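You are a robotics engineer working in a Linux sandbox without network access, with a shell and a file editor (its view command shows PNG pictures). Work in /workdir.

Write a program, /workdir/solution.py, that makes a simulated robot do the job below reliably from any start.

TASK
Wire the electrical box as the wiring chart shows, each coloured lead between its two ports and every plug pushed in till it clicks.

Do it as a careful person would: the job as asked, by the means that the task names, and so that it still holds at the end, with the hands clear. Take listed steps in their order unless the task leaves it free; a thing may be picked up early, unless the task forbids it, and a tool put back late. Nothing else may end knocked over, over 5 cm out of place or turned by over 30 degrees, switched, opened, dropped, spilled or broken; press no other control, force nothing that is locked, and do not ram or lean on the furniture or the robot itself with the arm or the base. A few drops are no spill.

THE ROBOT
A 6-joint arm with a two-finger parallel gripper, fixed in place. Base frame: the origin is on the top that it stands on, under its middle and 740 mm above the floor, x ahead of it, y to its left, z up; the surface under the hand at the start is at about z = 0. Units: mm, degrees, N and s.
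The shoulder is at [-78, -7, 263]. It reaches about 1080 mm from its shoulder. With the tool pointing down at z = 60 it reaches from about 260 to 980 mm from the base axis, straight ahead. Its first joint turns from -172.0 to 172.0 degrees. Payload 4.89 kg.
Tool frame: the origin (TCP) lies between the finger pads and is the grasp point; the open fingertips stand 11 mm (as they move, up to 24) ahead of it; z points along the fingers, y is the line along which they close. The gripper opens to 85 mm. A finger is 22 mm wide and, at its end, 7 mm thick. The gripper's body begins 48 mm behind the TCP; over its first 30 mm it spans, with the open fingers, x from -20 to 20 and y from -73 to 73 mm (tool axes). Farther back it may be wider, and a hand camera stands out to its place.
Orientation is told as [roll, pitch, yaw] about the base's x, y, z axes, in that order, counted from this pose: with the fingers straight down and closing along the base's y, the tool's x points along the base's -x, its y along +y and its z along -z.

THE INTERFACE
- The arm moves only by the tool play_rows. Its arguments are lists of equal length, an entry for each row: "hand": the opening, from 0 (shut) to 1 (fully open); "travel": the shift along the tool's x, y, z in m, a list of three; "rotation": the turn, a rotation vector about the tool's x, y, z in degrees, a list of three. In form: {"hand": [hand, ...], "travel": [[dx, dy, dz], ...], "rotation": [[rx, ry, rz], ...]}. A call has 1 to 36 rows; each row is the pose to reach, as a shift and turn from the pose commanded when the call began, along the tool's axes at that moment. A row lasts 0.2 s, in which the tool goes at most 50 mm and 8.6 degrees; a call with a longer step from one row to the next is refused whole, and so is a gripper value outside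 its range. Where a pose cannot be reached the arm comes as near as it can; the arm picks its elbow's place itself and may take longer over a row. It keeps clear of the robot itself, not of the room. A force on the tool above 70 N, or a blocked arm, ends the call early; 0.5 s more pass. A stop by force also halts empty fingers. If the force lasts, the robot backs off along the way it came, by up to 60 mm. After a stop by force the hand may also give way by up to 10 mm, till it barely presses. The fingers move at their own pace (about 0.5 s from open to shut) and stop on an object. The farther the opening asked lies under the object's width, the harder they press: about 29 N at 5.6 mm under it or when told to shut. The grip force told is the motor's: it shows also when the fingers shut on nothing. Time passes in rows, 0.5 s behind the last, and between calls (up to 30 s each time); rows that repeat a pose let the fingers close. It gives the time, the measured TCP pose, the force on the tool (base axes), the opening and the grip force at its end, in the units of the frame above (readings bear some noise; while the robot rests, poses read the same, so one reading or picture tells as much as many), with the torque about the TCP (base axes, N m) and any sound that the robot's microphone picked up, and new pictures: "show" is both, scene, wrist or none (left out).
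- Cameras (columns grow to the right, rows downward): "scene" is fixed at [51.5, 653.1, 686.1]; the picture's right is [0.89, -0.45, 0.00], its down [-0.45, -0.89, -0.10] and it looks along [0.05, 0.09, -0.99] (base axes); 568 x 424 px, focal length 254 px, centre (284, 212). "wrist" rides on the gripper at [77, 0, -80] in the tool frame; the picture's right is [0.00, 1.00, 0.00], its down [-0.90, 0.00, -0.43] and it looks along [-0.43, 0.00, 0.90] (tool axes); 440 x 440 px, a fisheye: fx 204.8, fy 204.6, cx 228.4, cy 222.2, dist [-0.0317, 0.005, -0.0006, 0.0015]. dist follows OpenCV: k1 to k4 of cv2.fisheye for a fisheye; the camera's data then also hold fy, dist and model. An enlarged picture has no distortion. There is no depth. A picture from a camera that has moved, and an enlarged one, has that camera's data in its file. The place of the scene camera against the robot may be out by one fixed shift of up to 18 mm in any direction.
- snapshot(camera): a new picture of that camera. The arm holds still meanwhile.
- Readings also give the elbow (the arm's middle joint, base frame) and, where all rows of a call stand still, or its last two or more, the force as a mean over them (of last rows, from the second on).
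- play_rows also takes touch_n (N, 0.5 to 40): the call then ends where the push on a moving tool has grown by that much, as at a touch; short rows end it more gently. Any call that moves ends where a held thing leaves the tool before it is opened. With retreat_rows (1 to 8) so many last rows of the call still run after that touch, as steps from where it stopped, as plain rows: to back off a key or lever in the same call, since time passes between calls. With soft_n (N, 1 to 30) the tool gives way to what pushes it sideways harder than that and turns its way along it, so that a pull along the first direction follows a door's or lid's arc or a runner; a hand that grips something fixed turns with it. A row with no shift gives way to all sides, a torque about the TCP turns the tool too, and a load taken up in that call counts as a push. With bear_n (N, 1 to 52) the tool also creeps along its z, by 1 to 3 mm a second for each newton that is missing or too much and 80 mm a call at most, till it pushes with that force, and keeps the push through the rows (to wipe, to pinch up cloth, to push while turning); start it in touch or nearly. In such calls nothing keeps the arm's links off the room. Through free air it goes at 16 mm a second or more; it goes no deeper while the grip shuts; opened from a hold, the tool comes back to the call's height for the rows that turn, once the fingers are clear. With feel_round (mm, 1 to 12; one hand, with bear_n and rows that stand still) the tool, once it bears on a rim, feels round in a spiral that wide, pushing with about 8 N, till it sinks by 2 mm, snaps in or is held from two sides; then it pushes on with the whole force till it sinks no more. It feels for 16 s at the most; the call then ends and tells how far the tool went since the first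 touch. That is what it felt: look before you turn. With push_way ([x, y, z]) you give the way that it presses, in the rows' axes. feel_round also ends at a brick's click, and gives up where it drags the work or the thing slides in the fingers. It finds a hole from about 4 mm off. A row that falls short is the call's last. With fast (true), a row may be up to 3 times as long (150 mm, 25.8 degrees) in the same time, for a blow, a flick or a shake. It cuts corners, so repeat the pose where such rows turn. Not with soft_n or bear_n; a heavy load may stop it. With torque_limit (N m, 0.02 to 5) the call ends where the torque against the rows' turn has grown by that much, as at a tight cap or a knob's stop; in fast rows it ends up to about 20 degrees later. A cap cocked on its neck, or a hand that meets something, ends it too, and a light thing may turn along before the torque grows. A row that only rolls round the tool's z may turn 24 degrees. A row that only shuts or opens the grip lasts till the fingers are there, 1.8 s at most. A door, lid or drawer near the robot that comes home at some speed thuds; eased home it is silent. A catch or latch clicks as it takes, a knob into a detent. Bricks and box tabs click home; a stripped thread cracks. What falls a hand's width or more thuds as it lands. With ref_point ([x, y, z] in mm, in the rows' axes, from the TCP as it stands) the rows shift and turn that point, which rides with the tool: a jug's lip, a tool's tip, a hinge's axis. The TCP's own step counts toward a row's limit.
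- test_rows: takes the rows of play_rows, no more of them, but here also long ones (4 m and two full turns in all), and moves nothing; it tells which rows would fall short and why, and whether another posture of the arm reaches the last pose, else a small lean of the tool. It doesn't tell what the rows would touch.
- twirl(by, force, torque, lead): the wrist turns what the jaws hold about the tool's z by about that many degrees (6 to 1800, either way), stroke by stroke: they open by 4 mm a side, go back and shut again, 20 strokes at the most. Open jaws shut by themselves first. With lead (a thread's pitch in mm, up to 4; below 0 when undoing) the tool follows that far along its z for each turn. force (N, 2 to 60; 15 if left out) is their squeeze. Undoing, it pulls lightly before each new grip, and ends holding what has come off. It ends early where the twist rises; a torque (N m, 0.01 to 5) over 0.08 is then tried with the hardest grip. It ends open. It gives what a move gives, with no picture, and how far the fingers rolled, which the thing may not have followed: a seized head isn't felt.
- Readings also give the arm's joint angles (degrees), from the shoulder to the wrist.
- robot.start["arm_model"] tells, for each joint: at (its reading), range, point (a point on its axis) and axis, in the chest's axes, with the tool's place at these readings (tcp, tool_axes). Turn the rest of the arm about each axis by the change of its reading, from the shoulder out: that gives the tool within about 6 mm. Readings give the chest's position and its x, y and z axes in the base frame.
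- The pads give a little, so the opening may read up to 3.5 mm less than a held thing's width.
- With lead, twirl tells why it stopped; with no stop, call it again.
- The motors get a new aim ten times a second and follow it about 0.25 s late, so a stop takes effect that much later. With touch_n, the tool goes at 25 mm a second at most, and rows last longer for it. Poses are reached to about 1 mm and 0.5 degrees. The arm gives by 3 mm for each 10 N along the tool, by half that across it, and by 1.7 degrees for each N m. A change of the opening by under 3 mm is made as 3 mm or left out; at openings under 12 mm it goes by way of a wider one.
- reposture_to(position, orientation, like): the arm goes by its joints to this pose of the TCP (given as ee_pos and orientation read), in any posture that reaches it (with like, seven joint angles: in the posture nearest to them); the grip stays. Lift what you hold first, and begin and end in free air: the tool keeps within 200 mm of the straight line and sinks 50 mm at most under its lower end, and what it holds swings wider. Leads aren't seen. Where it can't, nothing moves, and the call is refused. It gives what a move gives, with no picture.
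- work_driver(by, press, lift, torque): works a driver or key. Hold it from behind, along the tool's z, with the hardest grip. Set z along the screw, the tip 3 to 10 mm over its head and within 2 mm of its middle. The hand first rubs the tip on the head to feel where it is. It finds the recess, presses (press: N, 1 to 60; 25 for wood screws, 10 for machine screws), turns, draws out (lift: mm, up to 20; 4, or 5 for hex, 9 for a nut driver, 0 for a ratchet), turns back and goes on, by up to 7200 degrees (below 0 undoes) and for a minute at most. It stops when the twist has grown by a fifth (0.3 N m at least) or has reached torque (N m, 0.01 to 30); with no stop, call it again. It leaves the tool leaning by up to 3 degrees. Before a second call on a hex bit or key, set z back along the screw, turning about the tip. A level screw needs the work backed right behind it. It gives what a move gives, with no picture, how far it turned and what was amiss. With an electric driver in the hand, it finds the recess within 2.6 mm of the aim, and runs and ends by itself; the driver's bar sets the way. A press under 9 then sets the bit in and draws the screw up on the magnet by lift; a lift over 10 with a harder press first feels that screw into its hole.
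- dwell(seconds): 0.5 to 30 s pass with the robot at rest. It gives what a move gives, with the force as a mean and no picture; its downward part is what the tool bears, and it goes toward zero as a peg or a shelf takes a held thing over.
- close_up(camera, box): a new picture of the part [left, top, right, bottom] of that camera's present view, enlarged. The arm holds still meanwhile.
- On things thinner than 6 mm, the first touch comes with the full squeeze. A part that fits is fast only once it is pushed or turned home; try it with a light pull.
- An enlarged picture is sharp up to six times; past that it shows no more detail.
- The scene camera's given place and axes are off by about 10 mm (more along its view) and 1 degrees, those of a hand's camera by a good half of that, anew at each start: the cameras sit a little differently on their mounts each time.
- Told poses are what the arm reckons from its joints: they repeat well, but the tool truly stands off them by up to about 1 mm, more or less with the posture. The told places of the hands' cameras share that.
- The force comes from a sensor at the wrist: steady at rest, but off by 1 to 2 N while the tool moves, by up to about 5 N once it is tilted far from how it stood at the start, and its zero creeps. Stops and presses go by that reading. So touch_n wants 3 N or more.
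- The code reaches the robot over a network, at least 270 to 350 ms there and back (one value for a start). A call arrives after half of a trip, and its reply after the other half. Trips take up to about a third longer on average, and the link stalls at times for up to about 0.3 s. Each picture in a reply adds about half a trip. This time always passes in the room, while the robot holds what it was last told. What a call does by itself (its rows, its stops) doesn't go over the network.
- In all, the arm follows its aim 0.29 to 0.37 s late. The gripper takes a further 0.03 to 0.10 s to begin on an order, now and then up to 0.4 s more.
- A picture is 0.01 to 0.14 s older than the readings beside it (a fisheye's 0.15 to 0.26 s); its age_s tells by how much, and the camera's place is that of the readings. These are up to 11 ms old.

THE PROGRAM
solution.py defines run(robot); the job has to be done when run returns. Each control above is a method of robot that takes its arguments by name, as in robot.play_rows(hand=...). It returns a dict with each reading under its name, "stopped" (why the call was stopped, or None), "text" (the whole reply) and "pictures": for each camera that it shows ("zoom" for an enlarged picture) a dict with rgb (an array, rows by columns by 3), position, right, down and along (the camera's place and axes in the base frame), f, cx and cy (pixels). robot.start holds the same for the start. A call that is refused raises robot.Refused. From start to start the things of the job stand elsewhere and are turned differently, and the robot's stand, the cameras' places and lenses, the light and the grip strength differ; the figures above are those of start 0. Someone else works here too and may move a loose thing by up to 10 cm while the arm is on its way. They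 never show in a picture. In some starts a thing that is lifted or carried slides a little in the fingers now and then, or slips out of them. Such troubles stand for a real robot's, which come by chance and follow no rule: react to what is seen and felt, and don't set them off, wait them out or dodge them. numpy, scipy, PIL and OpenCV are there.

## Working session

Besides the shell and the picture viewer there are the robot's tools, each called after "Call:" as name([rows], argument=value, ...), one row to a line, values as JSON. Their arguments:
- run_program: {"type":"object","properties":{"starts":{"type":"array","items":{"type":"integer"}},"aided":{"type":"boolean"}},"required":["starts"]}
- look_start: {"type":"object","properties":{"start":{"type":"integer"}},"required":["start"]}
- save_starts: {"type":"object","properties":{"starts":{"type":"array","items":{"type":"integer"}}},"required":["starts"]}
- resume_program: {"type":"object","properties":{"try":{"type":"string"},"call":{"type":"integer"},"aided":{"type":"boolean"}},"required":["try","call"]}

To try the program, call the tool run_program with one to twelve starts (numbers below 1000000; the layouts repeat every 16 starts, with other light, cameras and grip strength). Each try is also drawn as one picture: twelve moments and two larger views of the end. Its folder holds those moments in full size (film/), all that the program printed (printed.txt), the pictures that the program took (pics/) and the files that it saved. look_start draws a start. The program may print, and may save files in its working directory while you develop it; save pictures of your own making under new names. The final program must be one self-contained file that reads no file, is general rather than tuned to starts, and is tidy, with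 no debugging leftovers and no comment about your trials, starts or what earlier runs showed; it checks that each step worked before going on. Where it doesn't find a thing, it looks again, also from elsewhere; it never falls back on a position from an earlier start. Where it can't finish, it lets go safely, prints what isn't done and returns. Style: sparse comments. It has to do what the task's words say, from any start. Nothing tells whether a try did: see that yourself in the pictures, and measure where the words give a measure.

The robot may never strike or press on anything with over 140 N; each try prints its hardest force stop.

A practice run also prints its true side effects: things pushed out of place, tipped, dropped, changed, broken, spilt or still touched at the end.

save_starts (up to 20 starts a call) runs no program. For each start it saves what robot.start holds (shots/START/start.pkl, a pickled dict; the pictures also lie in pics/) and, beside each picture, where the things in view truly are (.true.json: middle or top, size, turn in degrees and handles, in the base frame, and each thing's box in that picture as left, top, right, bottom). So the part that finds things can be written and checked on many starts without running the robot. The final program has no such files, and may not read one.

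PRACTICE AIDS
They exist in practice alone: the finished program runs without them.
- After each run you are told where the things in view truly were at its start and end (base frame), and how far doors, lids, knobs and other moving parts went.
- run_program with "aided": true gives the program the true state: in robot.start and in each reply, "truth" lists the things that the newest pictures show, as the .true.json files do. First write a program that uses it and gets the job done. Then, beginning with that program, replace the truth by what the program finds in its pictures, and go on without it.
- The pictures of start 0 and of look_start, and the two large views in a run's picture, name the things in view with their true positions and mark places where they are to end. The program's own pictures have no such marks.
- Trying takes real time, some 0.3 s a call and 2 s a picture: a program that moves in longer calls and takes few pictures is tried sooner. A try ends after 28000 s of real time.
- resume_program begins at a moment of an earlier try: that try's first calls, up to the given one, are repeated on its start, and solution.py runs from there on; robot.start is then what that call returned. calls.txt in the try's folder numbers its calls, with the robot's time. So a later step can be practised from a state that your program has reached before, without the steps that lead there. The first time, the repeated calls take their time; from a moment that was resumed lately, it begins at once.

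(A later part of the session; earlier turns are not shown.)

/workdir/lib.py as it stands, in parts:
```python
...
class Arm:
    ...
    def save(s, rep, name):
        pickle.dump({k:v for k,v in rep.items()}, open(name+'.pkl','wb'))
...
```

Call:
run_program(starts=[304,305,306,307,308,309,310,311,312,313,314,315])

```text
start 304: the program ran to its end; ended at 858 s after 473 calls; force stops 0; side effects: none; picture: runs/067_start304/film.png
truly, at the start (base frame, mm): green lead middle [96.0, 807.0, 3.0]; green plug middle [192.0, 818.0, 7.0], turned -82.0 degrees; green plug middle [199.0, 766.0, 7.0], turned -82.0 degrees; red lead middle [-41.0, 712.0, 3.0]; red plug middle [39.0, 783.0, 7.0], turned -62.0 degrees; red plug middle [63.0, 737.0, 7.0], turned -62.0 degrees; orange lead middle [72.0, 682.0, 3.0]; orange plug middle [174.0, 715.0, 7.0], turned -86.0 degrees; orange plug middle [178.0, 663.0, 7.0], turned -86.0 degrees; yellow lead middle [83.0, 548.0, 3.0]; yellow plug middle [189.0, 553.0, 7.0], turned -102.0 degrees; yellow plug middle [179.0, 502.0, 7.0], turned -102.0 degrees; blue lead middle [32.0, 446.0, 3.0]; blue plug middle [139.0, 457.0, 7.0], turned -98.0 degrees; blue plug middle [131.0, 406.0, 7.0], turned -98.0 degrees; white lead middle [-32.0, 356.0, 3.0]
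truly, at the end (base frame, mm): green lead middle [118.0, 520.0, 49.0]; green plug middle [209.0, 562.0, 106.0], turned -90.0 degrees; green plug middle [209.0, 440.0, 40.0], turned -90.0 degrees; red lead middle [114.0, 731.0, 53.0]; red plug middle [209.0, 790.0, 106.0], turned -90.0 degrees; red plug middle [209.0, 696.0, 40.0], turned -90.0 degrees; orange lead middle [121.0, 444.0, 51.0]; orange plug middle [209.0, 410.0, 106.0], turned -90.0 degrees; orange plug middle [209.0, 504.0, 40.0], turned -90.0 degrees; yellow lead middle [111.0, 704.0, 62.0]; yellow plug middle [209.0, 760.0, 40.0], turned -90.0 degrees; yellow plug middle [209.0, 638.0, 106.0], turned -90.0 degrees; blue lead middle [114.0, 631.0, 66.0]; blue plug middle [209.0, 714.0, 106.0], turned -90.0 degrees; blue plug middle [209.0, 568.0, 40.0], turned -90.0 degrees; white lead middle [128.0, 564.0, 56.0]
All six leads are plugged in as the chart shows.

start 305: the program ran to its end; ended at 869 s after 520 calls; force stops 0; side effects: none; picture: runs/067_start305/film.png
truly, at the start (base frame, mm): green lead middle [350.0, -298.0, 3.0]; green plug middle [299.0, -204.0, 7.0], turned 15.0 degrees; green plug middle [349.0, -191.0, 7.0], turned 15.0 degrees; red lead middle [502.0, -349.0, 3.0]; red plug middle [419.0, -281.0, 7.0], turned 37.0 degrees; red plug middle [461.0, -250.0, 7.0], turned 37.0 degrees; orange lead middle [583.0, -235.0, 3.0]; orange plug middle [559.0, -131.0, 7.0], turned -1.0 degrees; orange plug middle [611.0, -132.0, 7.0], turned -1.0 degrees; yellow lead middle [711.0, -193.0, 3.0]; yellow plug middle [728.0, -128.0, 7.0], turned 15.0 degrees; yellow plug middle [778.0, -115.0, 7.0], turned 15.0 degrees; blue lead middle [769.0, -300.0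, 3.0]; blue plug middle [738.0, -197.0, 7.0], turned 3.0 degrees; blue plug middle [790.0, -194.0, 7.0], turned 3.0 degrees; white lead middle [879.0, -341.0, 3.0]
truly, at the end (base frame, mm): green lead middle [683.0, -176.0, 45.0]; green plug middle [760.0, -91.0, 40.0], turned 0.0 degrees; green plug middle [638.0, -91.0, 106.0], turned 0.0 degrees; red lead middle [446.0, -181.0, 54.0]; red plug middle [504.0, -91.0, 40.0], turned 0.0 degrees; red plug middle [410.0, -91.0, 106.0], turned 0.0 degrees; orange lead middle [752.0, -185.0, 45.0]; orange plug middle [696.0, -91.0, 40.0], turned 0.0 degrees; orange plug middle [790.0, -91.0, 106.0], turned 0.0 degrees; yellow lead middle [473.0, -175.0, 66.0]; yellow plug middle [440.0, -91.0, 40.0], turned 0.0 degrees; yellow plug middle [562.0, -91.0, 106.0], turned 0.0 degrees; blue lead middle [547.0, -173.0, 47.0]; blue plug middle [632.0, -91.0, 40.0], turned -1.0 degrees; blue plug middle [486.0, -91.0, 106.0], turned 0.0 degrees; white lead middle [644.0, -182.0, 47.0]
All six leads are plugged in as the chart shows.

start 306: the program ran to its end; ended at 1234 s after 759 calls; force stops 0; side effects: none; picture: runs/067_start306/film.png
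truly, at the start (base frame, mm): green lead middle [941.0, -114.0, 3.0]; green plug middle [997.0, -206.0, 7.0], turned -163.0 degrees; green plug middle [947.0, -221.0, 7.0], turned -163.0 degrees; red lead middle [839.0, -72.0, 3.0]; red plug middle [896.0, -162.0, 7.0], turned -162.0 degrees; red plug middle [847.0, -178.0, 7.0], turned -162.0 degrees; orange lead middle [745.0, -70.0, 3.0]; orange plug middle [791.0, -167.0, 7.0], turned -168.0 degrees; orange plug middle [740.0, -177.0, 7.0], turned -168.0 degrees; yellow lead middle [567.0, -74.0, 3.0]; yellow plug middle [593.0, -178.0, 7.0], turned 180.0 degrees; yellow plug middle [541.0, -178.0, 7.0], turned 180.0 degrees; blue lead middle [321.0, -71.0, 3.0]; blue plug middle [354.0, -173.0, 7.0], turned -176.0 degrees; blue plug middle [302.0, -177.0, 7.0], turned -176.0 degrees; white lead middle [233.0, -126.0, 3.0]
truly, at the end (base frame, mm): green lead middle [509.0, -116.0, 46.0]; green plug middle [562.0, -209.0, 106.0], turned 180.0 degrees; green plug middle [440.0, -209.0, 40.0], turned 180.0 degrees; red lead middle [752.0, -114.0, 47.0]; red plug middle [790.0, -209.0, 106.0], turned 180.0 degrees; red plug middle [696.0, -209.0, 40.0], turned 180.0 degrees; orange lead middle [442.0, -125.0, 47.0]; orange plug middle [410.0, -209.0, 106.0], turned 180.0 degrees; orange plug middle [504.0, -209.0, 40.0], turned -180.0 degrees; yellow lead middle [687.0, -125.0, 48.0]; yellow plug middle [638.0, -209.0, 106.0], turned 180.0 degrees; yellow plug middle [760.0, -209.0, 40.0], turned -180.0 degrees; blue lead middle [646.0, -118.0, 45.0]; blue plug middle [714.0, -209.0, 106.0], turned -180.0 degrees; blue plug middle [568.0, -209.0, 40.0], turned 180.0 degrees; white lead middle [546.0, -129.0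, 45.0]
Looking again: there is no way to carry the plug
Looking again: there is no way to carry the plug
Looking again: a finger came down on something
All six leads are plugged in as the chart shows.

start 307: the program ran to its end; ended at 878 s after 537 calls; force stops 0; side effects: none; picture: runs/067_start307/film.png
truly, at the start (base frame, mm): green lead middle [913.0, -106.0, 3.0]; green plug middle [872.0, -206.0, 7.0], turned 144.0 degrees; green plug middle [830.0, -175.0, 7.0], turned 144.0 degrees; red lead middle [831.0, 21.0, 3.0]; red plug middle [811.0, -84.0, 7.0], turned 155.0 degrees; red plug middle [764.0, -62.0, 7.0], turned 155.0 degrees; orange lead middle [716.0, -39.0, 3.0]; orange plug middle [738.0, -144.0, 7.0], turned 178.0 degrees; orange plug middle [686.0, -142.0, 7.0], turned 178.0 degrees; yellow lead middle [565.0, -8.0, 3.0]; yellow plug middle [587.0, -113.0, 7.0], turned 178.0 degrees; yellow plug middle [535.0, -111.0, 7.0], turned 178.0 degrees; blue lead middle [310.0, -76.0, 3.0]; blue plug middle [392.0, -146.0, 7.0], turned -145.0 degrees; blue plug middle [349.0, -176.0, 7.0], turned -145.0 degrees; white lead middle [188.0, -131.0, 3.0]
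truly, at the end (base frame, mm): green lead middle [500.0, -111.0, 59.0]; green plug middle [562.0, -209.0, 106.0], turned -180.0 degrees; green plug middle [440.0, -209.0, 40.0], turned 180.0 degrees; red lead middle [738.0, -109.0, 63.0]; red plug middle [790.0, -209.0, 106.0], turned 180.0 degrees; red plug middle [696.0, -209.0, 40.0], turned -180.0 degrees; orange lead middle [457.0, -121.0, 52.0]; orange plug middle [410.0, -209.0, 106.0], turned 180.0 degrees; orange plug middle [504.0, -209.0, 40.0], turned -180.0 degrees; yellow lead middle [697.0, -123.0, 54.0]; yellow plug middle [638.0, -209.0, 106.0], turned 180.0 degrees; yellow plug middle [760.0, -209.0, 40.0], turned -180.0 degrees; blue lead middle [631.0, -113.0, 72.0]; blue plug middle [714.0, -209.0, 106.0], turned -180.0 degrees; blue plug middle [568.0, -209.0, 40.0], turned -180.0 degrees; white lead middle [568.0, -123.0, 64.0]
All six leads are plugged in as the chart shows.

start 308: the program ran to its end; ended at 834 s after 490 calls; force stops 0; side effects: none; picture: runs/067_start308/film.png
truly, at the start (base frame, mm): green lead middle [364.0, 85.0, 4.0]; green plug middle [306.0, 177.0, 7.0], turned 16.0 degrees; green plug middle [356.0, 191.0, 7.0], turned 16.0 degrees; red lead middle [401.0, 11.0, 3.0]; red plug middle [369.0, 113.0, 7.0], turned 3.0 degrees; red plug middle [421.0, 116.0, 7.0], turned 3.0 degrees; orange lead middle [535.0, -19.0, 3.0]; orange plug middle [496.0, 80.0, 7.0], turned 7.0 degrees; orange plug middle [548.0, 87.0, 7.0], turned 7.0 degrees; yellow lead middle [843.0, 15.0, 3.0]; yellow plug middle [805.0, 115.0, 7.0], turned 7.0 degrees; yellow plug middle [856.0, 122.0, 7.0], turned 7.0 degrees; blue lead middle [781.0, -85.0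, 3.0]; blue plug middle [797.0, 22.0, 7.0], turned -22.0 degrees; blue plug middle [845.0, 2.0, 7.0], turned -22.0 degrees; white lead middle [989.0, 60.0, 3.0]
truly, at the end (base frame, mm): green lead middle [749.0, 72.0, 53.0]; green plug middle [810.0, 159.0, 40.0], turned 0.0 degrees; green plug middle [688.0, 159.0, 106.0], turned 0.0 degrees; red lead middle [508.0, 71.0, 52.0]; red plug middle [554.0, 159.0, 40.0], turned 0.0 degrees; red plug middle [460.0, 159.0, 106.0], turned 0.0 degrees; orange lead middle [788.0, 59.0, 63.0]; orange plug middle [746.0, 159.0, 40.0], turned 0.0 degrees; orange plug middle [840.0, 159.0, 106.0], turned 0.0 degrees; yellow lead middle [551.0, 62.0, 58.0]; yellow plug middle [490.0, 159.0, 40.0], turned 0.0 degrees; yellow plug middle [612.0, 159.0, 106.0], turned 0.0 degrees; blue lead middle [601.0, 72.0, 52.0]; blue plug middle [682.0, 159.0, 40.0], turned 0.0 degrees; blue plug middle [536.0, 159.0, 106.0], turned 0.0 degrees; white lead middle [697.0, 67.0, 50.0]
Looking again: the plug slipped out
Looking again: the plug slipped out
All six leads are plugged in as the chart shows.

start 309: the program ran to its end; ended at 848 s after 497 calls; force stops 0; side effects: none; picture: runs/067_start309/film.png
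truly, at the start (base frame, mm): green lead middle [978.0, -83.0, 3.0]; green plug middle [1014.0, -184.0, 7.0], turned -175.0 degrees; green plug middle [962.0, -189.0, 7.0], turned -175.0 degrees; red lead middle [776.0, -67.0, 3.0]; red plug middle [810.0, -143.0, 7.0], turned -145.0 degrees; red plug middle [767.0, -173.0, 7.0], turned -145.0 degrees; orange lead middle [723.0, 7.0, 3.0]; orange plug middle [760.0, -93.0, 7.0], turned -173.0 degrees; orange plug middle [709.0, -99.0, 7.0], turned -173.0 degrees; yellow lead middle [571.0, 2.0, 3.0]; yellow plug middle [649.0, -71.0, 7.0], turned -147.0 degrees; yellow plug middle [605.0, -99.0, 7.0], turned -147.0 degrees; blue lead middle [427.0, 21.0, 3.0]; blue plug middle [477.0, -65.0, 7.0], turned -170.0 degrees; blue plug middle [428.0, -94.0, 7.0], turned -170.0 degrees; white lead middle [408.0, 20.0, 6.0]
truly, at the end (base frame, mm): green lead middle [557.0, -113.0, 52.0]; green plug middle [612.0, -209.0, 106.0], turned -180.0 degrees; green plug middle [490.0, -209.0, 40.0], turned 180.0 degrees; red lead middle [824.0, -127.0, 51.0]; red plug middle [840.0, -209.0, 106.0], turned 180.0 degrees; red plug middle [746.0, -209.0, 40.0], turned -180.0 degrees; orange lead middle [493.0, -122.0, 49.0]; orange plug middle [460.0, -209.0, 106.0], turned 180.0 degrees; orange plug middle [554.0, -209.0, 40.0], turned -180.0 degrees; yellow lead middle [740.0, -120.0, 57.0]; yellow plug middle [688.0, -209.0, 106.0], turned 180.0 degrees; yellow plug middle [810.0, -209.0, 40.0], turned -180.0 degrees; blue lead middle [679.0, -115.0, 70.0]; blue plug middle [764.0, -209.0, 106.0], turned -180.0 degrees; blue plug middle [618.0, -209.0, 40.0], turned -180.0 degrees; white lead middle [615.0, -125.0, 60.0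]
All six leads are plugged in as the chart shows.

start 310: the program ran to its end; ended at 814 s after 472 calls; force stops 0; side effects: none; picture: runs/067_start310/film.png
truly, at the start (base frame, mm): green lead middle [309.0, 60.0, 3.0]; green plug middle [318.0, 167.0, 7.0], turned -19.0 degrees; green plug middle [367.0, 150.0, 7.0], turned -19.0 degrees; red lead middle [494.0, -37.0, 3.0]; red plug middle [425.0, 46.0, 7.0], turned 26.0 degrees; red plug middle [472.0, 68.0, 7.0], turned 26.0 degrees; orange lead middle [582.0, 17.0, 3.0]; orange plug middle [592.0, 123.0, 7.0], turned -19.0 degrees; orange plug middle [641.0, 106.0, 7.0], turned -19.0 degrees; yellow lead middle [741.0, -22.0, 3.0]; yellow plug middle [704.0, 78.0, 7.0], turned 6.0 degrees; yellow plug middle [755.0, 84.0, 7.0], turned 6.0 degrees; blue lead middle [889.0, -39.0, 3.0]; blue plug middle [825.0, 47.0, 7.0], turned 23.0 degrees; blue plug middle [873.0, 67.0, 7.0], turned 23.0 degrees; white lead middle [888.0, 58.0, 4.0]
truly, at the end (base frame, mm): green lead middle [747.0, 73.0, 53.0]; green plug middle [810.0, 159.0, 40.0], turned 0.0 degrees; green plug middle [688.0, 159.0, 106.0], turned 0.0 degrees; red lead middle [495.0, 71.0, 50.0]; red plug middle [554.0, 159.0, 40.0], turned 0.0 degrees; red plug middle [460.0, 159.0, 106.0], turned 0.0 degrees; orange lead middle [789.0, 60.0, 62.0]; orange plug middle [746.0, 159.0, 40.0], turned 0.0 degrees; orange plug middle [840.0, 159.0, 106.0], turned 0.0 degrees; yellow lead middle [563.0, 75.0, 47.0]; yellow plug middle [612.0, 159.0, 106.0], turned 0.0 degrees; yellow plug middle [490.0, 159.0, 40.0], turned 0.0 degrees; blue lead middle [597.0, 78.0, 46.0]; blue plug middle [682.0, 159.0,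 40.0], turned 0.0 degrees; blue plug middle [536.0, 159.0, 106.0], turned 0.0 degrees; white lead middle [700.0, 78.0, 48.0]
All six leads are plugged in as the chart shows.

start 311: the program ran to its end; ended at 768 s after 443 calls; force stops 0; side effects: none; picture: runs/067_start311/film.png
truly, at the start (base frame, mm): green lead middle [-71.0, 869.0, 3.0]; green plug middle [21.0, 925.0, 7.0], turned -73.0 degrees; green plug middle [36.0, 875.0, 7.0], turned -73.0 degrees; red lead middle [84.0, 722.0, 11.0]; red plug middle [188.0, 712.0, 7.0], turned -108.0 degrees; red plug middle [172.0, 663.0, 7.0], turned -108.0 degrees; orange lead middle [0.0, 746.0, 3.0]; orange plug middle [107.0, 749.0, 7.0], turned -103.0 degrees; orange plug middle [96.0, 698.0, 7.0], turned -103.0 degrees; yellow lead middle [50.0, 474.0, 3.0]; yellow plug middle [128.0, 547.0, 7.0], turned -61.0 degrees; yellow plug middle [154.0, 501.0, 7.0], turned -61.0 degrees; blue lead middle [-52.0, 400.0, 3.0]; blue plug middle [27.0, 473.0, 7.0], turned -61.0 degrees; blue plug middle [52.0, 428.0, 7.0], turned -61.0 degrees; white lead middle [-4.0, 322.0, 3.0]
truly, at the end (base frame, mm): green lead middle [111.0, 500.0, 58.0]; green plug middle [209.0, 562.0, 106.0], turned -90.0 degrees; green plug middle [209.0, 440.0, 40.0], turned -90.0 degrees; red lead middle [109.0, 747.0, 63.0]; red plug middle [209.0, 790.0, 106.0], turned -90.0 degrees; red plug middle [209.0, 696.0, 40.0], turned -90.0 degrees; orange lead middle [121.0, 457.0, 49.0]; orange plug middle [209.0, 410.0, 106.0], turned -90.0 degrees; orange plug middle [209.0, 504.0, 40.0], turned -90.0 degrees; yellow lead middle [111.0, 698.0, 59.0]; yellow plug middle [209.0, 760.0, 40.0],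 turned -90.0 degrees; yellow plug middle [209.0, 638.0, 106.0], turned -90.0 degrees; blue lead middle [115.0, 630.0, 69.0]; blue plug middle [209.0, 714.0, 106.0], turned -90.0 degrees; blue plug middle [209.0, 568.0, 40.0], turned -90.0 degrees; white lead middle [123.0, 568.0, 63.0]
All six leads are plugged in as the chart shows.

start 312: the program ran to its end; ended at 868 s after 542 calls; force stops 0; side effects: none; picture: runs/067_start312/film.png
truly, at the start (base frame, mm): green lead middle [53.0, 857.0, 3.0]; green plug middle [147.0, 909.0, 7.0], turned -76.0 degrees; green plug middle [160.0, 858.0, 7.0], turned -76.0 degrees; red lead middle [-19.0, 781.0, 3.0]; red plug middle [88.0, 797.0, 7.0], turned -96.0 degrees; red plug middle [82.0, 745.0, 7.0], turned -96.0 degrees; orange lead middle [89.0, 573.0, 3.0]; orange plug middle [195.0, 566.0, 7.0], turned -106.0 degrees; orange plug middle [181.0, 516.0, 7.0], turned -106.0 degrees; yellow lead middle [101.0, 448.0, 4.0]; yellow plug middle [195.0, 435.0, 7.0], turned -115.0 degrees; yellow plug middle [173.0, 387.0, 7.0], turned -115.0 degrees; blue lead middle [-41.0, 523.0, 3.0]; blue plug middle [66.0, 536.0, 7.0], turned -97.0 degrees; blue plug middle [60.0, 485.0, 7.0], turned -97.0 degrees; white lead middle [-83.0, 395.0, 3.0]
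truly, at the end (base frame, mm): green lead middle [111.0, 499.0, 61.0]; green plug middle [209.0, 562.0, 106.0], turned -90.0 degrees; green plug middle [209.0, 440.0, 40.0], turned -90.0 degrees; red lead middle [111.0, 742.0, 55.0]; red plug middle [209.0, 790.0, 106.0], turned -90.0 degrees; red plug middle [209.0, 696.0, 40.0], turned -90.0 degrees; orange lead middle [121.0, 455.0, 53.0]; orange plug middle [209.0, 410.0, 106.0], turned -90.0 degrees; orange plug middle [209.0, 504.0, 40.0], turned -90.0 degrees; yellow lead middle [129.0, 701.0, 55.0]; yellow plug middle [209.0, 638.0, 106.0], turned -90.0 degrees; yellow plug middle [209.0, 760.0, 40.0], turned -90.0 degrees; blue lead middle [115.0, 628.0, 76.0]; blue plug middle [209.0, 714.0, 106.0], turned -90.0 degrees; blue plug middle [209.0, 568.0, 40.0], turned -90.0 degrees; white lead middle [124.0, 564.0, 62.0]
All six leads are plugged in as the chart shows.

start 313: the program ran to its end; ended at 844 s after 519 calls; force stops 0; side effects: none; picture: runs/067_start313/film.png
truly, at the start (base frame, mm): green lead middle [581.0, 489.0, 3.0]; green plug middle [662.0, 422.0, 7.0], turned -139.0 degrees; green plug middle [623.0, 388.0, 7.0], turned -139.0 degrees; red lead middle [476.0, 576.0, 3.0]; red plug middle [534.0, 485.0, 7.0], turned -162.0 degrees; red plug middle [484.0, 469.0, 7.0], turned -162.0 degrees; orange lead middle [418.0, 374.0, 3.0]; orange plug middle [525.0, 368.0, 7.0], turned -107.0 degrees; orange plug middle [509.0, 319.0, 7.0], turned -107.0 degrees; yellow lead middle [330.0, 229.0, 3.0]; yellow plug middle [407.0, 155.0, 7.0], turned -148.0 degrees; yellow plug middle [363.0, 127.0, 7.0], turned -148.0 degrees; blue lead middle [406.0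, 278.0, 3.0]; blue plug middle [509.0, 247.0, 7.0], turned -121.0 degrees; blue plug middle [482.0, 202.0, 7.0], turned -121.0 degrees; white lead middle [118.0, 280.0, 2.0]
truly, at the end (base frame, mm): green lead middle [411.0, 237.0, 47.0]; green plug middle [424.0, 128.0, 40.0], turned -135.0 degrees; green plug middle [510.0, 214.0, 106.0], turned -135.0 degrees; red lead middle [577.0, 416.0, 46.0]; red plug middle [671.0, 375.0, 106.0], turned -135.0 degrees; red plug middle [605.0, 309.0, 40.0], turned -135.0 degrees; orange lead middle [365.0, 193.0, 46.0]; orange plug middle [402.0, 107.0, 105.0], turned -135.0 degrees; orange plug middle [469.0, 173.0, 40.0], turned -135.0 degrees; yellow lead middle [539.0, 360.0, 46.0]; yellow plug middle [564.0, 268.0, 106.0], turned -135.0 degrees; yellow plug middle [650.0, 354.0, 40.0], turned -135.0 degrees; blue lead middle [508.0, 339.0, 44.0]; blue plug middle [618.0, 322.0, 106.0], turned -135.0 degrees; blue plug middle [514.0, 218.0, 40.0], turned -135.0 degrees; white lead middle [445.0, 265.0, 52.0]
All six leads are plugged in as the chart shows.

start 314: the program ran to its end; ended at 998 s after 581 calls; force stops 0; side effects: none; picture: runs/067_start314/film.png
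truly, at the start (base frame, mm): green lead middle [557.0, -617.0, 3.0]; green plug middle [509.0, -713.0, 7.0], turned 139.0 degrees; green plug middle [469.0, -680.0, 7.0], turned 139.0 degrees; red lead middle [632.0, -415.0, 3.0]; red plug middle [570.0, -503.0, 7.0], turned 131.0 degrees; red plug middle [536.0, -464.0, 7.0], turned 131.0 degrees; orange lead middle [522.0, -501.0, 3.0]; orange plug middle [478.0, -601.0, 7.0], turned 136.0 degrees; orange plug middle [440.0, -565.0, 7.0], turned 136.0 degrees; yellow lead middle [377.0, -399.0, 3.0]; yellow plug middle [327.0, -493.0, 7.0], turned 138.0 degrees; yellow plug middle [288.0, -459.0, 7.0], turned 138.0 degrees; blue lead middle [255.0, -306.0, 3.0]; blue plug middle [208.0, -389.0, 7.0], turned 153.0 degrees; blue plug middle [161.0, -365.0, 7.0], turned 153.0 degrees; white lead middle [333.0, -160.0, 3.0]
truly, at the end (base frame, mm): green lead middle [319.0, -426.0, 74.0]; green plug middle [234.0, -459.0, 40.0], turned 135.0 degrees; green plug middle [320.0, -545.0, 106.0], turned 135.0 degrees; red lead middle [522.0, -614.0, 46.0]; red plug middle [482.0, -707.0, 106.0], turned 135.0 degrees; red plug middle [415.0, -640.0, 40.0], turned 135.0 degrees; orange lead middle [300.0, -401.0, 47.0]; orange plug middle [213.0, -438.0, 106.0], turned 135.0 degrees; orange plug middle [279.0, -504.0, 40.0], turned 135.0 degrees; yellow lead middle [468.0, -574.0, 44.0]; yellow plug middle [374.0, -599.0, 106.0], turned 135.0 degrees; yellow plug middle [460.0, -685.0, 40.0], turned 135.0 degrees; blue lead middle [452.0, -556.0, 46.0]; blue plug middle [428.0, -653.0, 106.0], turned 135.0 degrees; blue plug middle [324.0, -550.0, 40.0], turned 135.0 degrees; white lead middle [366.0, -478.0,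 45.0]
All six leads are plugged in as the chart shows.

start 315: the program ran to its end; ended at 828 s after 506 calls; force stops 0; side effects: none; picture: runs/067_start315/film.png
truly, at the start (base frame, mm): green lead middle [623.0, -752.0, 3.0]; green plug middle [532.0, -809.0, 7.0], turned 108.0 degrees; green plug middle [516.0, -760.0, 7.0], turned 108.0 degrees; red lead middle [528.0, -660.0, 3.0]; red plug middle [444.0, -727.0, 7.0], turned 114.0 degrees; red plug middle [423.0, -679.0, 7.0], turned 114.0 degrees; orange lead middle [397.0, -516.0, 3.0]; orange plug middle [396.0, -624.0, 7.0], turned 164.0 degrees; orange plug middle [343.0, -609.0, 7.0], turned 165.0 degrees; yellow lead middle [411.0, -501.0, 6.0]; yellow plug middle [312.0, -544.0, 7.0], turned 99.0 degrees; yellow plug middle [304.0, -492.0, 7.0], turned 100.0 degrees; blue lead middle [267.0, -334.0, 3.0]; blue plug middle [224.0, -433.0, 7.0], turned 142.0 degrees; blue plug middle [183.0, -401.0, 7.0], turned 144.0 degrees; white lead middle [289.0, -248.0, 4.0]
truly, at the end (base frame, mm): green lead middle [278.0, -441.0, 46.0]; green plug middle [250.0, -545.0, 106.0], turned 135.0 degrees; green plug middle [163.0, -459.0, 40.0], turned 135.0 degrees; red lead middle [451.0, -612.0, 48.0]; red plug middle [411.0, -707.0, 106.0], turned 135.0 degrees; red plug middle [344.0, -640.0, 40.0], turned 135.0 degrees; orange lead middle [229.0, -401.0, 48.0]; orange plug middle [142.0, -438.0, 106.0], turned 135.0 degrees; orange plug middle [209.0, -504.0, 40.0], turned 135.0 degrees; yellow lead middle [404.0, -573.0, 53.0]; yellow plug middle [303.0, -599.0, 106.0], turned 135.0 degrees; yellow plug middle [390.0, -685.0, 40.0], turned 135.0 degrees; blue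 lead middle [364.0, -527.0, 66.0]; blue plug middle [357.0, -653.0, 106.0], turned 135.0 degrees; blue plug middle [254.0, -550.0, 40.0], turned 135.0 degrees; white lead middle [312.0, -488.0, 59.0]
All six leads are plugged in as the chart shows.
```

```bash
cd /workdir && md5sum solution.py final_solution.py && ls runs | tail -15 && ls runs/067_start304 runs/067_start304/film && ls runs/067_start304/pics | tail -8
```

```text
0094780b6699d46213db8d45c91ec50f  solution.py
0094780b6699d46213db8d45c91ec50f  final_solution.py
066_start221
066_start226
066_start237
067_start304
067_start305
067_start306
067_start307
067_start308
067_start309
067_start310
067_start311
067_start312
067_start313
067_start314
067_start315
runs/067_start304:
calls.txt
film
film.png
pics
printed.txt
solution.py

runs/067_start304/film:
00_0s.png
01_44s.png
02_70s.png
03_113s.png
04_142s.png
05_211s.png
06_268s.png
07_373s.png
08_464s.png
09_641s.png
10_754s.png
11_858s.png
517_zoom.json
517_zoom.png
518_zoom.json
518_zoom.png
521_zoom.json
521_zoom.png
522_zoom.json
522_zoom.png
```

```bash
cd /workdir && sed -n 1,420p solution.py
```

```text
"""Wires the electrical box: reads the chart, then plugs each lead into its two ports.

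Work is done in a bench frame: origin on the table under the middle of the port face,
x into the box, y to the left, z up. A pose is (x, y, z, heading, tilt, roll), in mm and degrees.
"""
import collections
import functools
import itertools
import math

import cv2
import numpy as np
from numpy.lib.stride_tricks import sliding_window_view
from scipy.ndimage import distance_transform_edt
from scipy.optimize import least_squares, linear_sum_assignment
from scipy.sparse.csgraph import dijkstra, minimum_spanning_tree
from scipy.spatial.transform import Rotation as Rot

COLOURS = ("red", "orange", "yellow", "green", "blue", "white")
WHITE = COLOURS.index("white")
HUES = np.array([4.0, 36.0, 54.0, 146.0, -150.0])
PORT_NAMES = ("1", "2", "3", "4", "5", "6", "COMP", "FAN", "PUMP", "VALVE", "FLOW", "ALARM")
PORTS = np.array([[0.0, pitch * (2.5 - i), z] for pitch, z in ((64, 40), (76, 106)) for i in range(6)])
BOX_HALF = 248.0
MAT_HALF = (145.0, 420.0)
MAT_MIDDLE = -165.0
TABLE_EDGE = -340.0
BODY = np.array([16.0, 9.0, 7.0])
NOSE = np.array([5.0, 5.4, 3.4])
LEAD_LENGTH = 300.0
FINGER_TIP = 23.5
FINGER_HALF = 11.0
FULL_OPEN = 85.0
TILT = 35.0
DOWN = np.diag([-1.0, 1.0, -1.0])
UP = np.array([0.0, 0.0, 1.0])


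class Trouble(Exception):
    """A step did not work; the caller looks again and decides anew."""


def unit(v):
    return v / np.linalg.norm(v, axis=-1, keepdims=True)


def wrap(angle):
    return (angle + 180.0) % 360.0 - 180.0


def ahead(heading):
    return np.array([math.cos(math.radians(heading)), math.sin(math.radians(heading)), 0.0])


def bearing(way):
    return math.degrees(math.atan2(way[1], way[0]))


def turn(angles):
    """Axes (forward, left, up) for rows of (heading, tilt, roll); tilt lifts the front."""
    a = np.asarray(angles, float)
    return Rot.from_euler("ZXY", np.stack([a[..., 0], a[..., 2], -a[..., 1]], -1), degrees=True).as_matrix()


def angles_of(axes):
    heading, roll, dip = Rot.from_matrix(axes).as_euler("ZXY", degrees=True)
    return np.array([heading, -dip, roll])


def tool_axes(pose):
    return turn(np.asarray(pose, float)[..., 3:]) @ DOWN


def ramp(values, low, high):
    return np.clip((values - low) / (high - low), 0, 1)


def pose_at(point, heading=0.0, tilt=0.0, roll=0.0):
    return np.array([*point, heading, tilt, roll], float)


def shifted(pose, by):
    return np.concatenate([pose[:3] + by, pose[3:]])


def compose(pose, local):
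    axes = turn(pose[3:])
    return np.concatenate([pose[:3] + axes @ local[:3], angles_of(axes @ turn(local[3:]))])


def inverse(pose):
    axes = turn(pose[3:]).T
    return np.concatenate([-axes @ pose[:3], angles_of(axes)])


def raised(pose, height):
    return shifted(pose, UP * max(0.0, height - pose[2]))


def grid(origin, along_u, along_v, width, height):
    u, v = np.meshgrid(np.arange(width), np.arange(height))
    return np.asarray(origin, float) + u[..., None] * np.asarray(along_u) + v[..., None] * np.asarray(along_v)


def pixels(image, uv):
    """Bilinear values of an image at any array of pixel positions."""
    flat = np.ascontiguousarray(uv, np.float32).reshape(-1, 2)
    padded = np.concatenate([flat, np.zeros((-len(flat) % 512, 2), np.float32)]).reshape(-1, 512, 2)
    out = cv2.remap(image, padded, None, cv2.INTER_LINEAR, borderMode=cv2.BORDER_REPLICATE)
    return out.reshape(-1, *image.shape[2:])[:len(flat)].reshape(*uv.shape[:-1], *image.shape[2:])


class Block:
    """A box that the arm has to stay out of."""

    def __init__(self, low, high, pose=(0, 0, 0, 0, 0, 0)):
        self.low, self.high = np.array(low, float), np.array(high, float)
        self.place, self.axes = np.array(pose[:3], float), turn(pose[3:])

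    def distance(self, points):
        local = (points - self.place) @ self.axes
        return np.linalg.norm(np.maximum(np.maximum(self.low - local, local - self.high), 0), axis=-1)


class Frame:
    """Where the bench lies in the robot's base frame."""

    def __init__(self, x=0.0, y=0.0, z=0.0, heading=0.0):
        self.values = np.array([x, y, z, heading], float)
        self.origin = self.values[:3]
        self.axes = turn([heading, 0, 0])


class View:
    """A picture with its camera, in a given frame and with a correction of the camera's mount."""

    def __init__(self, picture, frame, mount=None):
        self.picture = picture
        self.rgb = picture.get("rgb")
        axes = np.stack([picture["right"], picture["down"], picture["along"]], 1).astype(float)
        place = np.array(picture["position"], float)
        if mount is not None:
            place = place + axes @ mount[:3]
            axes = axes @ Rot.from_rotvec(mount[3:], degrees=True).as_matrix()
        self.place = frame.axes.T @ (place - frame.origin)
        self.axes = frame.axes.T @ axes
        self.focal = np.array([picture["f"], picture.get("fy", picture["f"])], float)
        self.centre = np.array([picture["cx"], picture["cy"]], float)
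        self.dist = picture["dist"] if picture.get("model") == "fisheye" else None

    def project(self, points):
        p = (np.asarray(points, float) - self.place) @ self.axes
        if self.dist is None:
            return self.centre + self.focal * p[..., :2] / np.maximum(p[..., 2:], 1.0)
        radius = np.linalg.norm(p[..., :2], axis=-1, keepdims=True) + 1e-9
        angle = np.arctan2(radius, p[..., 2:])
        bent = angle * np.polyval([*self.dist[::-1], 1.0], angle ** 2)
        return self.centre + self.focal * p[..., :2] * bent / radius

    def sees(self, points, margin=2.0):
        uv = self.project(points)
        size = np.array(self.rgb.shape[1::-1])
        seen = np.all((uv > margin) & (uv < size - 1 - margin), -1) & ((points - self.place) @ self.axes[:, 2] > 20)
        if self.dist is not None:
            seen &= np.linalg.norm(uv - self.centre, axis=-1) < 0.48 * size[0]
        return seen

    def sample(self, points, image=None):
        return pixels(self.rgb if image is None else image, self.project(points))


# ---------------------------------------------------------------- the arm

HOME = np.array([-170.0, 0.0, 220.0, 0.0, 10.0, 0.0])


def hand_spheres(opening):
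    """Rows of (x, y, z, radius) in tool axes that cover the hand behind the pads."""
    half = opening / 2
    rows = [(0, 0, -78, 24), (0, 0, -115, 40), (0, 0, -150, 40), (0, 0, -190, 42),
            (84, 0, -92, 24), (55, 0, -115, 10), (-43, 0, -98, 18), (-43, 0, -116, 18)]
    for side, x in itertools.product((-1, 1), (-8, 8)):
        rows += [(0.5 * x, side * (half + 7), -2, 8), (x, side * (half + 12), -20, 12),
                 (x, side * (half + 24), -27, 11), (x, side * (half / 2 + 39), -48, 12),
                 (x, side * (half / 4 + 55), -70, 13), (x, side * 28, -76, 14)]
    return np.array(rows, float)


class Arm:
    """Moves the tool along checked paths and takes pictures with the wrist camera."""

    def __init__(self, robot):
        self.robot = robot
        self.reading = robot.start
        self.frame = Frame()
        self.mount = np.zeros(6)
        self.opening = min(FULL_OPEN, robot.start["grip_width"])
        self.aim = self.measured()
        self.heard = ""
        self.solids = []
        self.lens = {k: v for k, v in robot.start["pictures"]["wrist"].items() if k != "rgb"}
        self.size = robot.start["pictures"]["wrist"]["rgb"].shape[0]
        camera = View(self.lens, self.frame)
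        self.camera_place = self.aim[1].T @ (camera.place - self.aim[0])
        self.camera_axes = self.aim[1].T @ camera.axes
        self._measure_links(robot.start)

    def _measure_links(self, start):
        model = start["arm_model"]
        base, shoulder, _, elbow, wrist1, wrist2, flange = np.array(model["point"]) + start["chest position"]
        side, tool = np.array(model["axis"][1]), np.array(model["axis"][6])
        wrist3 = flange - tool * ((flange - wrist2) @ tool)
        self.base = base
        self.upper = np.linalg.norm(np.cross(elbow - shoulder, side))
        self.fore = np.linalg.norm(np.cross(wrist1 - elbow, side))
        self.offsets = [(p - base) @ side for p in (shoulder, elbow, wrist3)]
        self.wrist = np.linalg.norm(wrist3 - wrist2)
        self.tool = np.linalg.norm(np.array(model["tcp"]) + start["chest position"] - wrist3)
        self.ranges = np.array(model["range"], float)

    def measured(self):
        angles = Rot.from_euler("xyz", self.reading["orientation"], degrees=True)
        return np.array(self.reading["ee_pos"], float), angles.as_matrix() @ DOWN

    def to_base(self, poses):
        return np.asarray(poses)[..., :3] @ self.frame.axes.T + self.frame.origin, self.frame.axes @ tool_axes(poses)

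    def to_bench(self, place, axes):
        return self.unwound(np.concatenate([self.frame.axes.T @ (place - self.frame.origin),
                                            angles_of(self.frame.axes.T @ axes @ DOWN)]))

    @property
    def pose(self):
        return self.to_bench(*self.measured())

    @property
    def width(self):
        return self.reading["grip_width"]

    @property
    def force(self):
        return self.frame.axes.T @ np.array(self.reading.get("mean force", self.reading["ft_force"]), float)

    def solve(self, poses):
        """Inverse kinematics with the elbow up: joint angles, and the centres of spheres along the links."""
        place, axes = self.to_base(np.atleast_2d(poses))
        along = axes[:, :, 2]
        wrist3 = place - self.tool * along
        out = wrist3 - self.base
        swing = np.arctan2(out[:, 1], out[:, 0]) - np.arcsin(np.clip(self.offsets[2] / np.hypot(*out[:, :2].T), -1, 1))
        radial = np.stack([np.cos(swing), np.sin(swing), 0 * swing], 1)
        side = np.cross(UP, radial)
        link = unit(np.cross(along, side))
        wrist2 = wrist3 - self.wrist * link
        reach, rise = np.sum((wrist2 - self.base) * radial, 1), wrist2[:, 2] - self.base[2]
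        cosine = (reach ** 2 + rise ** 2 - self.upper ** 2 - self.fore ** 2) / (2 * self.upper * self.fore)
        bend = np.arccos(np.clip(cosine, -1, 1))
        lean = np.arctan2(reach, rise) - np.arctan2(self.fore * np.sin(bend), self.upper + self.fore * np.cos(bend))
        roll = np.arctan2(np.sum(along * np.cross(link, -axes[:, :, 0]), 1), np.sum(link * -axes[:, :, 0], 1))
        elbow = self.base + self.upper * (radial * np.sin(lean)[:, None] + UP * np.cos(lean)[:, None])
        wrist1 = wrist2 - side * (self.offsets[2] - self.offsets[1])
        centres = [wrist3, wrist3 - 15 * along, wrist2, wrist2 - 15 * link, wrist1, wrist1 - 15 * side,
                   (wrist1 + wrist2) / 2, elbow + side * self.offsets[0]]
        centres += [wrist1 + t * (elbow - wrist1) for t in (0.15, 0.3, 0.45, 0.6, 1.0)]
        centres = (np.stack(centres, 1) - self.frame.origin) @ self.frame.axes
        return np.degrees(np.stack([swing, lean, bend, roll], 1)), centres

    def unwound(self, pose):
        """The same pose, with its heading counted so that the last joint stays within its range."""
        pose = np.array(pose, float)
        swing, _, _, roll = self.solve(pose)[0][0]
        straight = swing - roll - self.frame.values[3]
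        pose[3] = straight + wrap(pose[3] - straight)
        return pose

    def turns_by(self, start, end, angle):
        """Whether the wrist gets from one pose to another by about this turn, and not the other way round."""
        return abs(self.unwound(end)[3] - self.unwound(start)[3] - angle) < 90

    def within_joints(self, poses):
        joints = self.solve(poses)[0]
        limits = self.ranges[[0, 1, 3, 6]] + [[2, -2], [2, -2], [10, 0], [2, -2]]
        return bool(np.all(joints > limits[:, 0]) and np.all(joints < limits[:, 1]))

    def clearance(self, poses, opening, tips=False, table=True, also=()):
        """The least distance of the links and the hand, with or without its fingertips, from solids and table."""
        poses = np.atleast_2d(poses)
        links, hand = self.solve(poses)[1], hand_spheres(opening)
        if tips:
            hand = np.concatenate([hand, [(x, y * (opening / 2 + 3), z, 6) for x in (-6, 6) for y in (-1, 1) for z in (8, 18)]])
        centres = np.concatenate([poses[:, None, :3] + hand[:, :3] @ tool_axes(poses).transpose(0, 2, 1), links], 1)
        radii = np.concatenate([hand[:, 3], np.full(links.shape[1], 58.0)])
        gaps = [solid.distance(centres) for solid in [*self.solids, *also]] + [centres[..., 2] + 1e3 * (not table)]
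        return float(np.min(np.array(gaps) - radii))

    def line(self, start, poses, step, swing=7.0, ease=1):
        """Rows through the poses; running means over so many rows ease the ends and the corners."""
        points = np.array([start] + [self.unwound(p) for p in poses])
        change = np.diff(points, axis=0)
        cost = np.maximum(np.linalg.norm(change[:, :3], axis=1) / step, np.linalg.norm(change[:, 3:], axis=1) / swing)
        knots = np.concatenate([[0], np.cumsum(cost + 1e-6)])
        count = math.ceil(knots[-1])
        window = np.ones(ease if count > 2 else 1)
        window = np.convolve(window, window) if ease > 3 else window
        at = np.arange(2 - len(window), count + len(window)) / count * knots[-1]
        return np.stack([np.convolve(np.interp(at, knots, column), window / window.sum(), "valid") for column in points.T], 1)

    def _relative(self, rows, opening):
        place, axes = self.to_base(rows)
        turns = Rot.from_matrix(self.aim[1].T @ axes).as_rotvec(degrees=True)
        for last, this in zip(turns, turns[1:]):
            if np.linalg.norm(this - last) > 200:
                this -= 360 * unit(this if this.any() else -last)
        return dict(hand=[float(np.clip(opening / FULL_OPEN, 0, 1))] * len(rows),
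                    travel=((place - self.aim[0]) @ self.aim[1] / 1000).tolist(), rotation=turns.tolist())

    def reaches(self, poses):
        """Asks the robot whether it can go through the poses without meeting itself."""
        if not self.within_joints(poses):
            return False
        rows = [self.to_bench(*self.aim)]
        for pose in poses:
            change = self.unwound(pose) - rows[-1]
            parts = 1 + int(abs(change[3]) // 80)
            rows += [rows[-1] + change * (k + 1) / parts for k in range(parts)]
        try:
            return "fall short" not in self.robot.test_rows(**self._relative(np.array(rows[1:]), self.opening))["text"]
        except self.robot.Refused:
            return False

    def route(self, goal, opening, then=(), heights=(150, 230, 90, 300)):
        """A clear way to a pose over the leads, from where further poses can be reached too; or None."""
        start = self.to_bench(*self.aim)
        margin = min(12.0, self.clearance([start, goal], opening, True) - 1.0)
        if not self.within_joints([goal, *then]) or self.clearance(goal, opening, True) < 5:
            return None
        ways = [[raised(start, height), raised(goal, height), goal] for height in heights]
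        ways.insert(0 if np.linalg.norm(goal[:3] - start[:3]) < 60 else 1, [goal])
        upright = pose_at(raised(start, 230)[:3], start[3])
        ways += [[raised(start, 150), HOME, raised(goal, 150), goal], [upright, HOME, raised(goal, 150), goal], [HOME, goal]]
        clear = (way for way in ways if self.clearance(self.line(start, way, 15.0), opening, True) > margin)
        return next((way for way in itertools.islice(clear, 4 if then else 8) if self.reaches([*way, *then])), None)

    def travel(self, goal, opening, **options):
        way = self.route(goal, opening, **options)
        return way is not None and not self.follow(way, opening=opening, rest=2)

    def _play(self, rows, **options):
        self.reading = self.robot.play_rows(**self._relative(rows, self.opening), **options)
        text = self.reading["text"]
        self.heard += " ".join(line for line in text.splitlines() if line.startswith("heard"))
        stopped = self.reading["stopped"] or ("out of reach" if "out of reach" in text else None)
        self.aim = self.measured() if stopped or "bear_n" in options else self.to_base(rows[-1])
        return stopped

    def follow(self, poses, step=45.0, ease=2, opening=None, rest=0, **options):
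        """Goes through the poses; returns why it was stopped, or None."""
        if opening is not None:
            self.opening = opening
        rows = self.line(self.to_bench(*self.aim), poses, step, ease=ease)
        rows = np.concatenate([rows, np.repeat(rows[-1:], rest, 0)])
        while len(rows):
            count = min(36, len(rows))
            while abs(rows[count - 1, 3] - rows[0, 3]) > 140:
                count -= 1
            stopped = self._play(rows[:count], **options)
            if stopped:
                return stopped
            rows = rows[count:]
        return None

    def go(self, poses, **options):
        stopped = self.follow(poses, **options)
        if stopped:
            raise Trouble(stopped)

    def settle(self, pose, tolerance=0.35):
        """Takes out what is left between the tool and a pose that it has just been sent to."""
        for _ in range(2):
            error = self.pose - self.unwound(pose)
            if np.linalg.norm(error[:3]) < tolerance and np.abs(error[3:]).max() < 0.4:
                break
            self.aim = self.measured()
            self.go([pose], rest=2)

    def grip(self, opening):
        self.opening = opening
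        self._play(np.repeat([self.to_bench(*self.aim)], 3, 0))

    def press(self, way, force, rows=5, **options):
        """Stands still and bears with the force along a way given in the bench frame."""
        way = self.aim[1].T @ self.frame.axes @ way
        return self._play(np.repeat([self.to_bench(*self.aim)], rows, 0), bear_n=force, push_way=way.tolist(), **options)

    def camera(self, pose=None):
        """The wrist camera at a pose, without a picture."""
        place, axes = self.measured() if pose is None else self.to_base(pose)
        right, down, along = (axes @ self.camera_axes).T
        lens = dict(self.lens, position=place + axes @ self.camera_place, right=right, down=down, along=along)
        return View(lens, self.frame, self.mount)

    def look(self, points, margin=4.0):
        """An enlarged wrist picture that takes in the points; the arm is at rest and free."""
        uv = self.camera().project(points).reshape(-1, 2)
        low, high = uv.min(0), uv.max(0)
        half = float(np.clip((high - low).max() / 2 + margin, self.size / 12, self.size * 0.3))
        u, v = np.clip((low + high) / 2, half, self.size - half)
        reply = self.robot.close_up(camera="wrist", box=[int(u - half), int(v - half), int(u + half), int(v + half)])
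        self.aim = self.measured()
        return View(reply["pictures"]["zoom"], self.frame, self.mount)


# ---------------------------------------------------------------- finding the bench and the ports

COARSE, SPAN = 12.0, 115
WORKSHOP = grid([-SPAN * COARSE, -SPAN * COARSE, 0], [COARSE, 0, 0], [0, COARSE, 0], 2 * SPAN + 1, 2 * SPAN + 1)


def ground_layers(picture):
    """A picture laid on the plane of the table: grey mat against white top, and blue wall or warm floor."""
```

View /workdir/runs/067_start308/film.png

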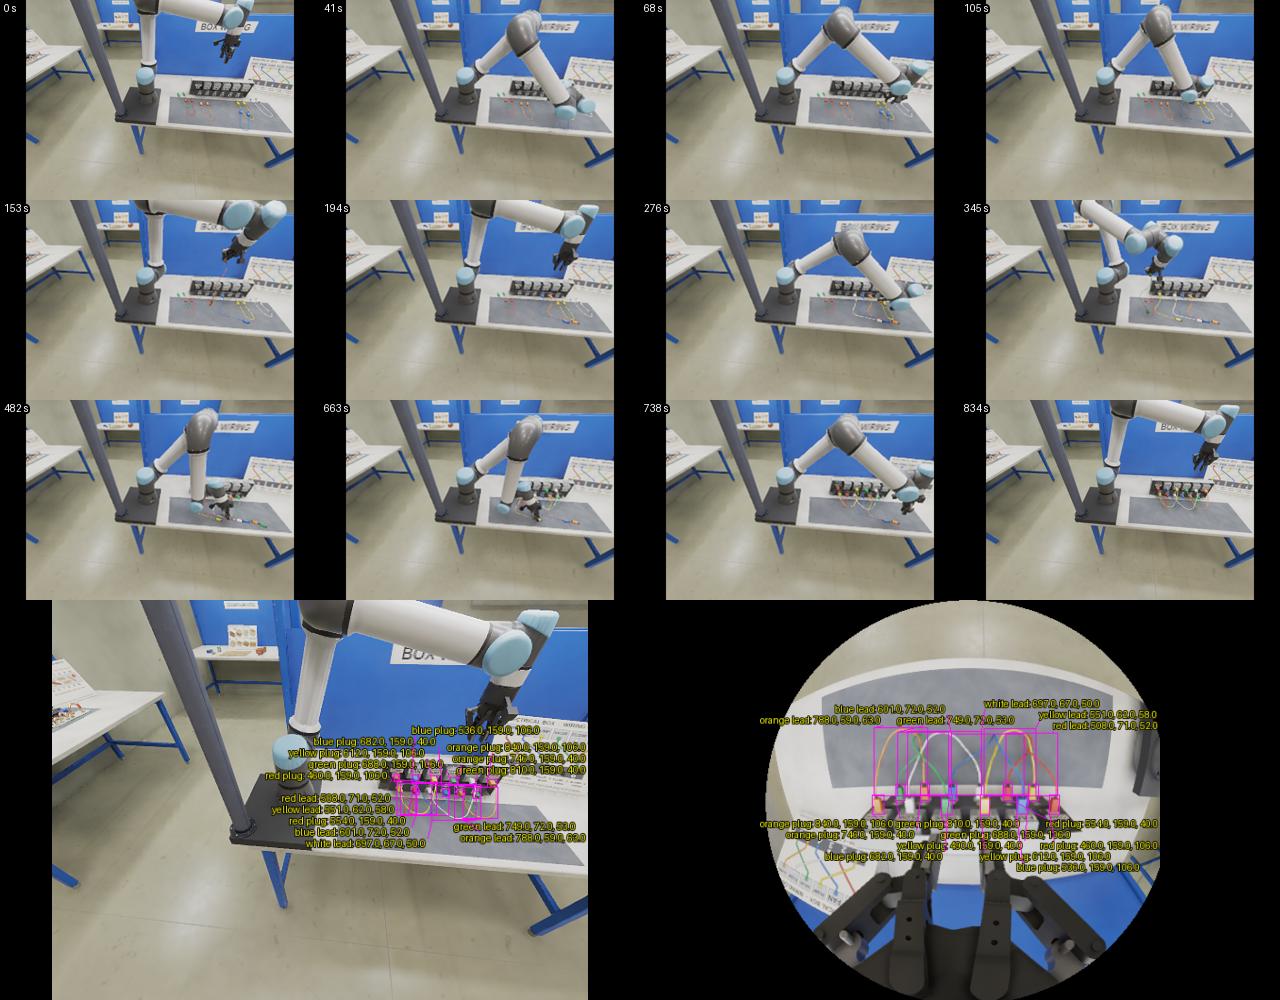

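```bash
cd /workdir && for s in 304 306 308; do echo == $s; cat runs/067_start$s/printed.txt; tail -12 runs/067_start$s/calls.txt | cut -c1-200; done; python3 -c "
from PIL import Image
print(Image.open('runs/067_start308/film.png').size, Image.open('runs/067_start308/film/00_0s.png').size)"
```

```text
== 304
All six leads are plugged in as the chart shows.
462 843.8 s play_rows
463 846.1 s play_rows
464 846.5 s test_rows
465 848.8 s play_rows
466 849.4 s close_up
467 850.1 s close_up
468 850.9 s test_rows
469 853.4 s play_rows
470 853.9 s close_up
471 854.6 s close_up
472 855.5 s test_rows
473 858.0 s play_rows
== 306
Looking again: there is no way to carry the plug
Looking again: there is no way to carry the plug
Looking again: a finger came down on something
All six leads are plugged in as the chart shows.
748 1220.7 s play_rows
749 1222.8 s play_rows
750 1223.2 s test_rows
751 1225.3 s play_rows
752 1225.7 s close_up
753 1226.4 s close_up
754 1227.0 s test_rows
755 1229.4 s play_rows
756 1229.8 s close_up
757 1230.5 s close_up
758 1231.2 s test_rows
759 1233.6 s play_rows
== 308
Looking again: the plug slipped out
Looking again: the plug slipped out
All six leads are plugged in as the chart shows.
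479 821.2 s play_rows
480 823.4 s play_rows
481 823.7 s test_rows
482 826.1 s play_rows
483 826.4 s close_up
484 826.9 s close_up
485 827.5 s test_rows
486 829.8 s play_rows
487 830.1 s close_up
488 830.8 s close_up
489 831.5 s test_rows
490 833.9 s play_rows
(1280, 1000) (640, 400)
```

```bash
cd /workdir && cat > endmont.py <<'E'
import sys,glob,os
from PIL import Image, ImageDraw
t=sys.argv[1]; starts=sys.argv[3:]; out=sys.argv[2]
W=400
im=Image.new('RGB',(W*4,W*len(starts)))
for r,s in enumerate(starts):
    f=sorted(glob.glob(f'runs/{t}_start{s}/pics/*_zoom.png'),key=lambda p:int(os.path.basename(p).split('_')[0]))[-4:]
    for c,p in enumerate(f):
        a=Image.open(p).convert('RGB').resize((W,W)).rotate(180)
        ImageDraw.Draw(a).text((4,4),f'{s} {os.path.basename(p)}',fill=(255,255,0))
        im.paste(a,(c*W,r*W))
im.save(out)
E
python3 endmont.py 067 /tmp/m1.png 304 305 306; python3 -c "
from PIL import Image
print(Image.open('runs/067_start304/pics/522_zoom.png').size)"
```

```text
(440, 440)
```

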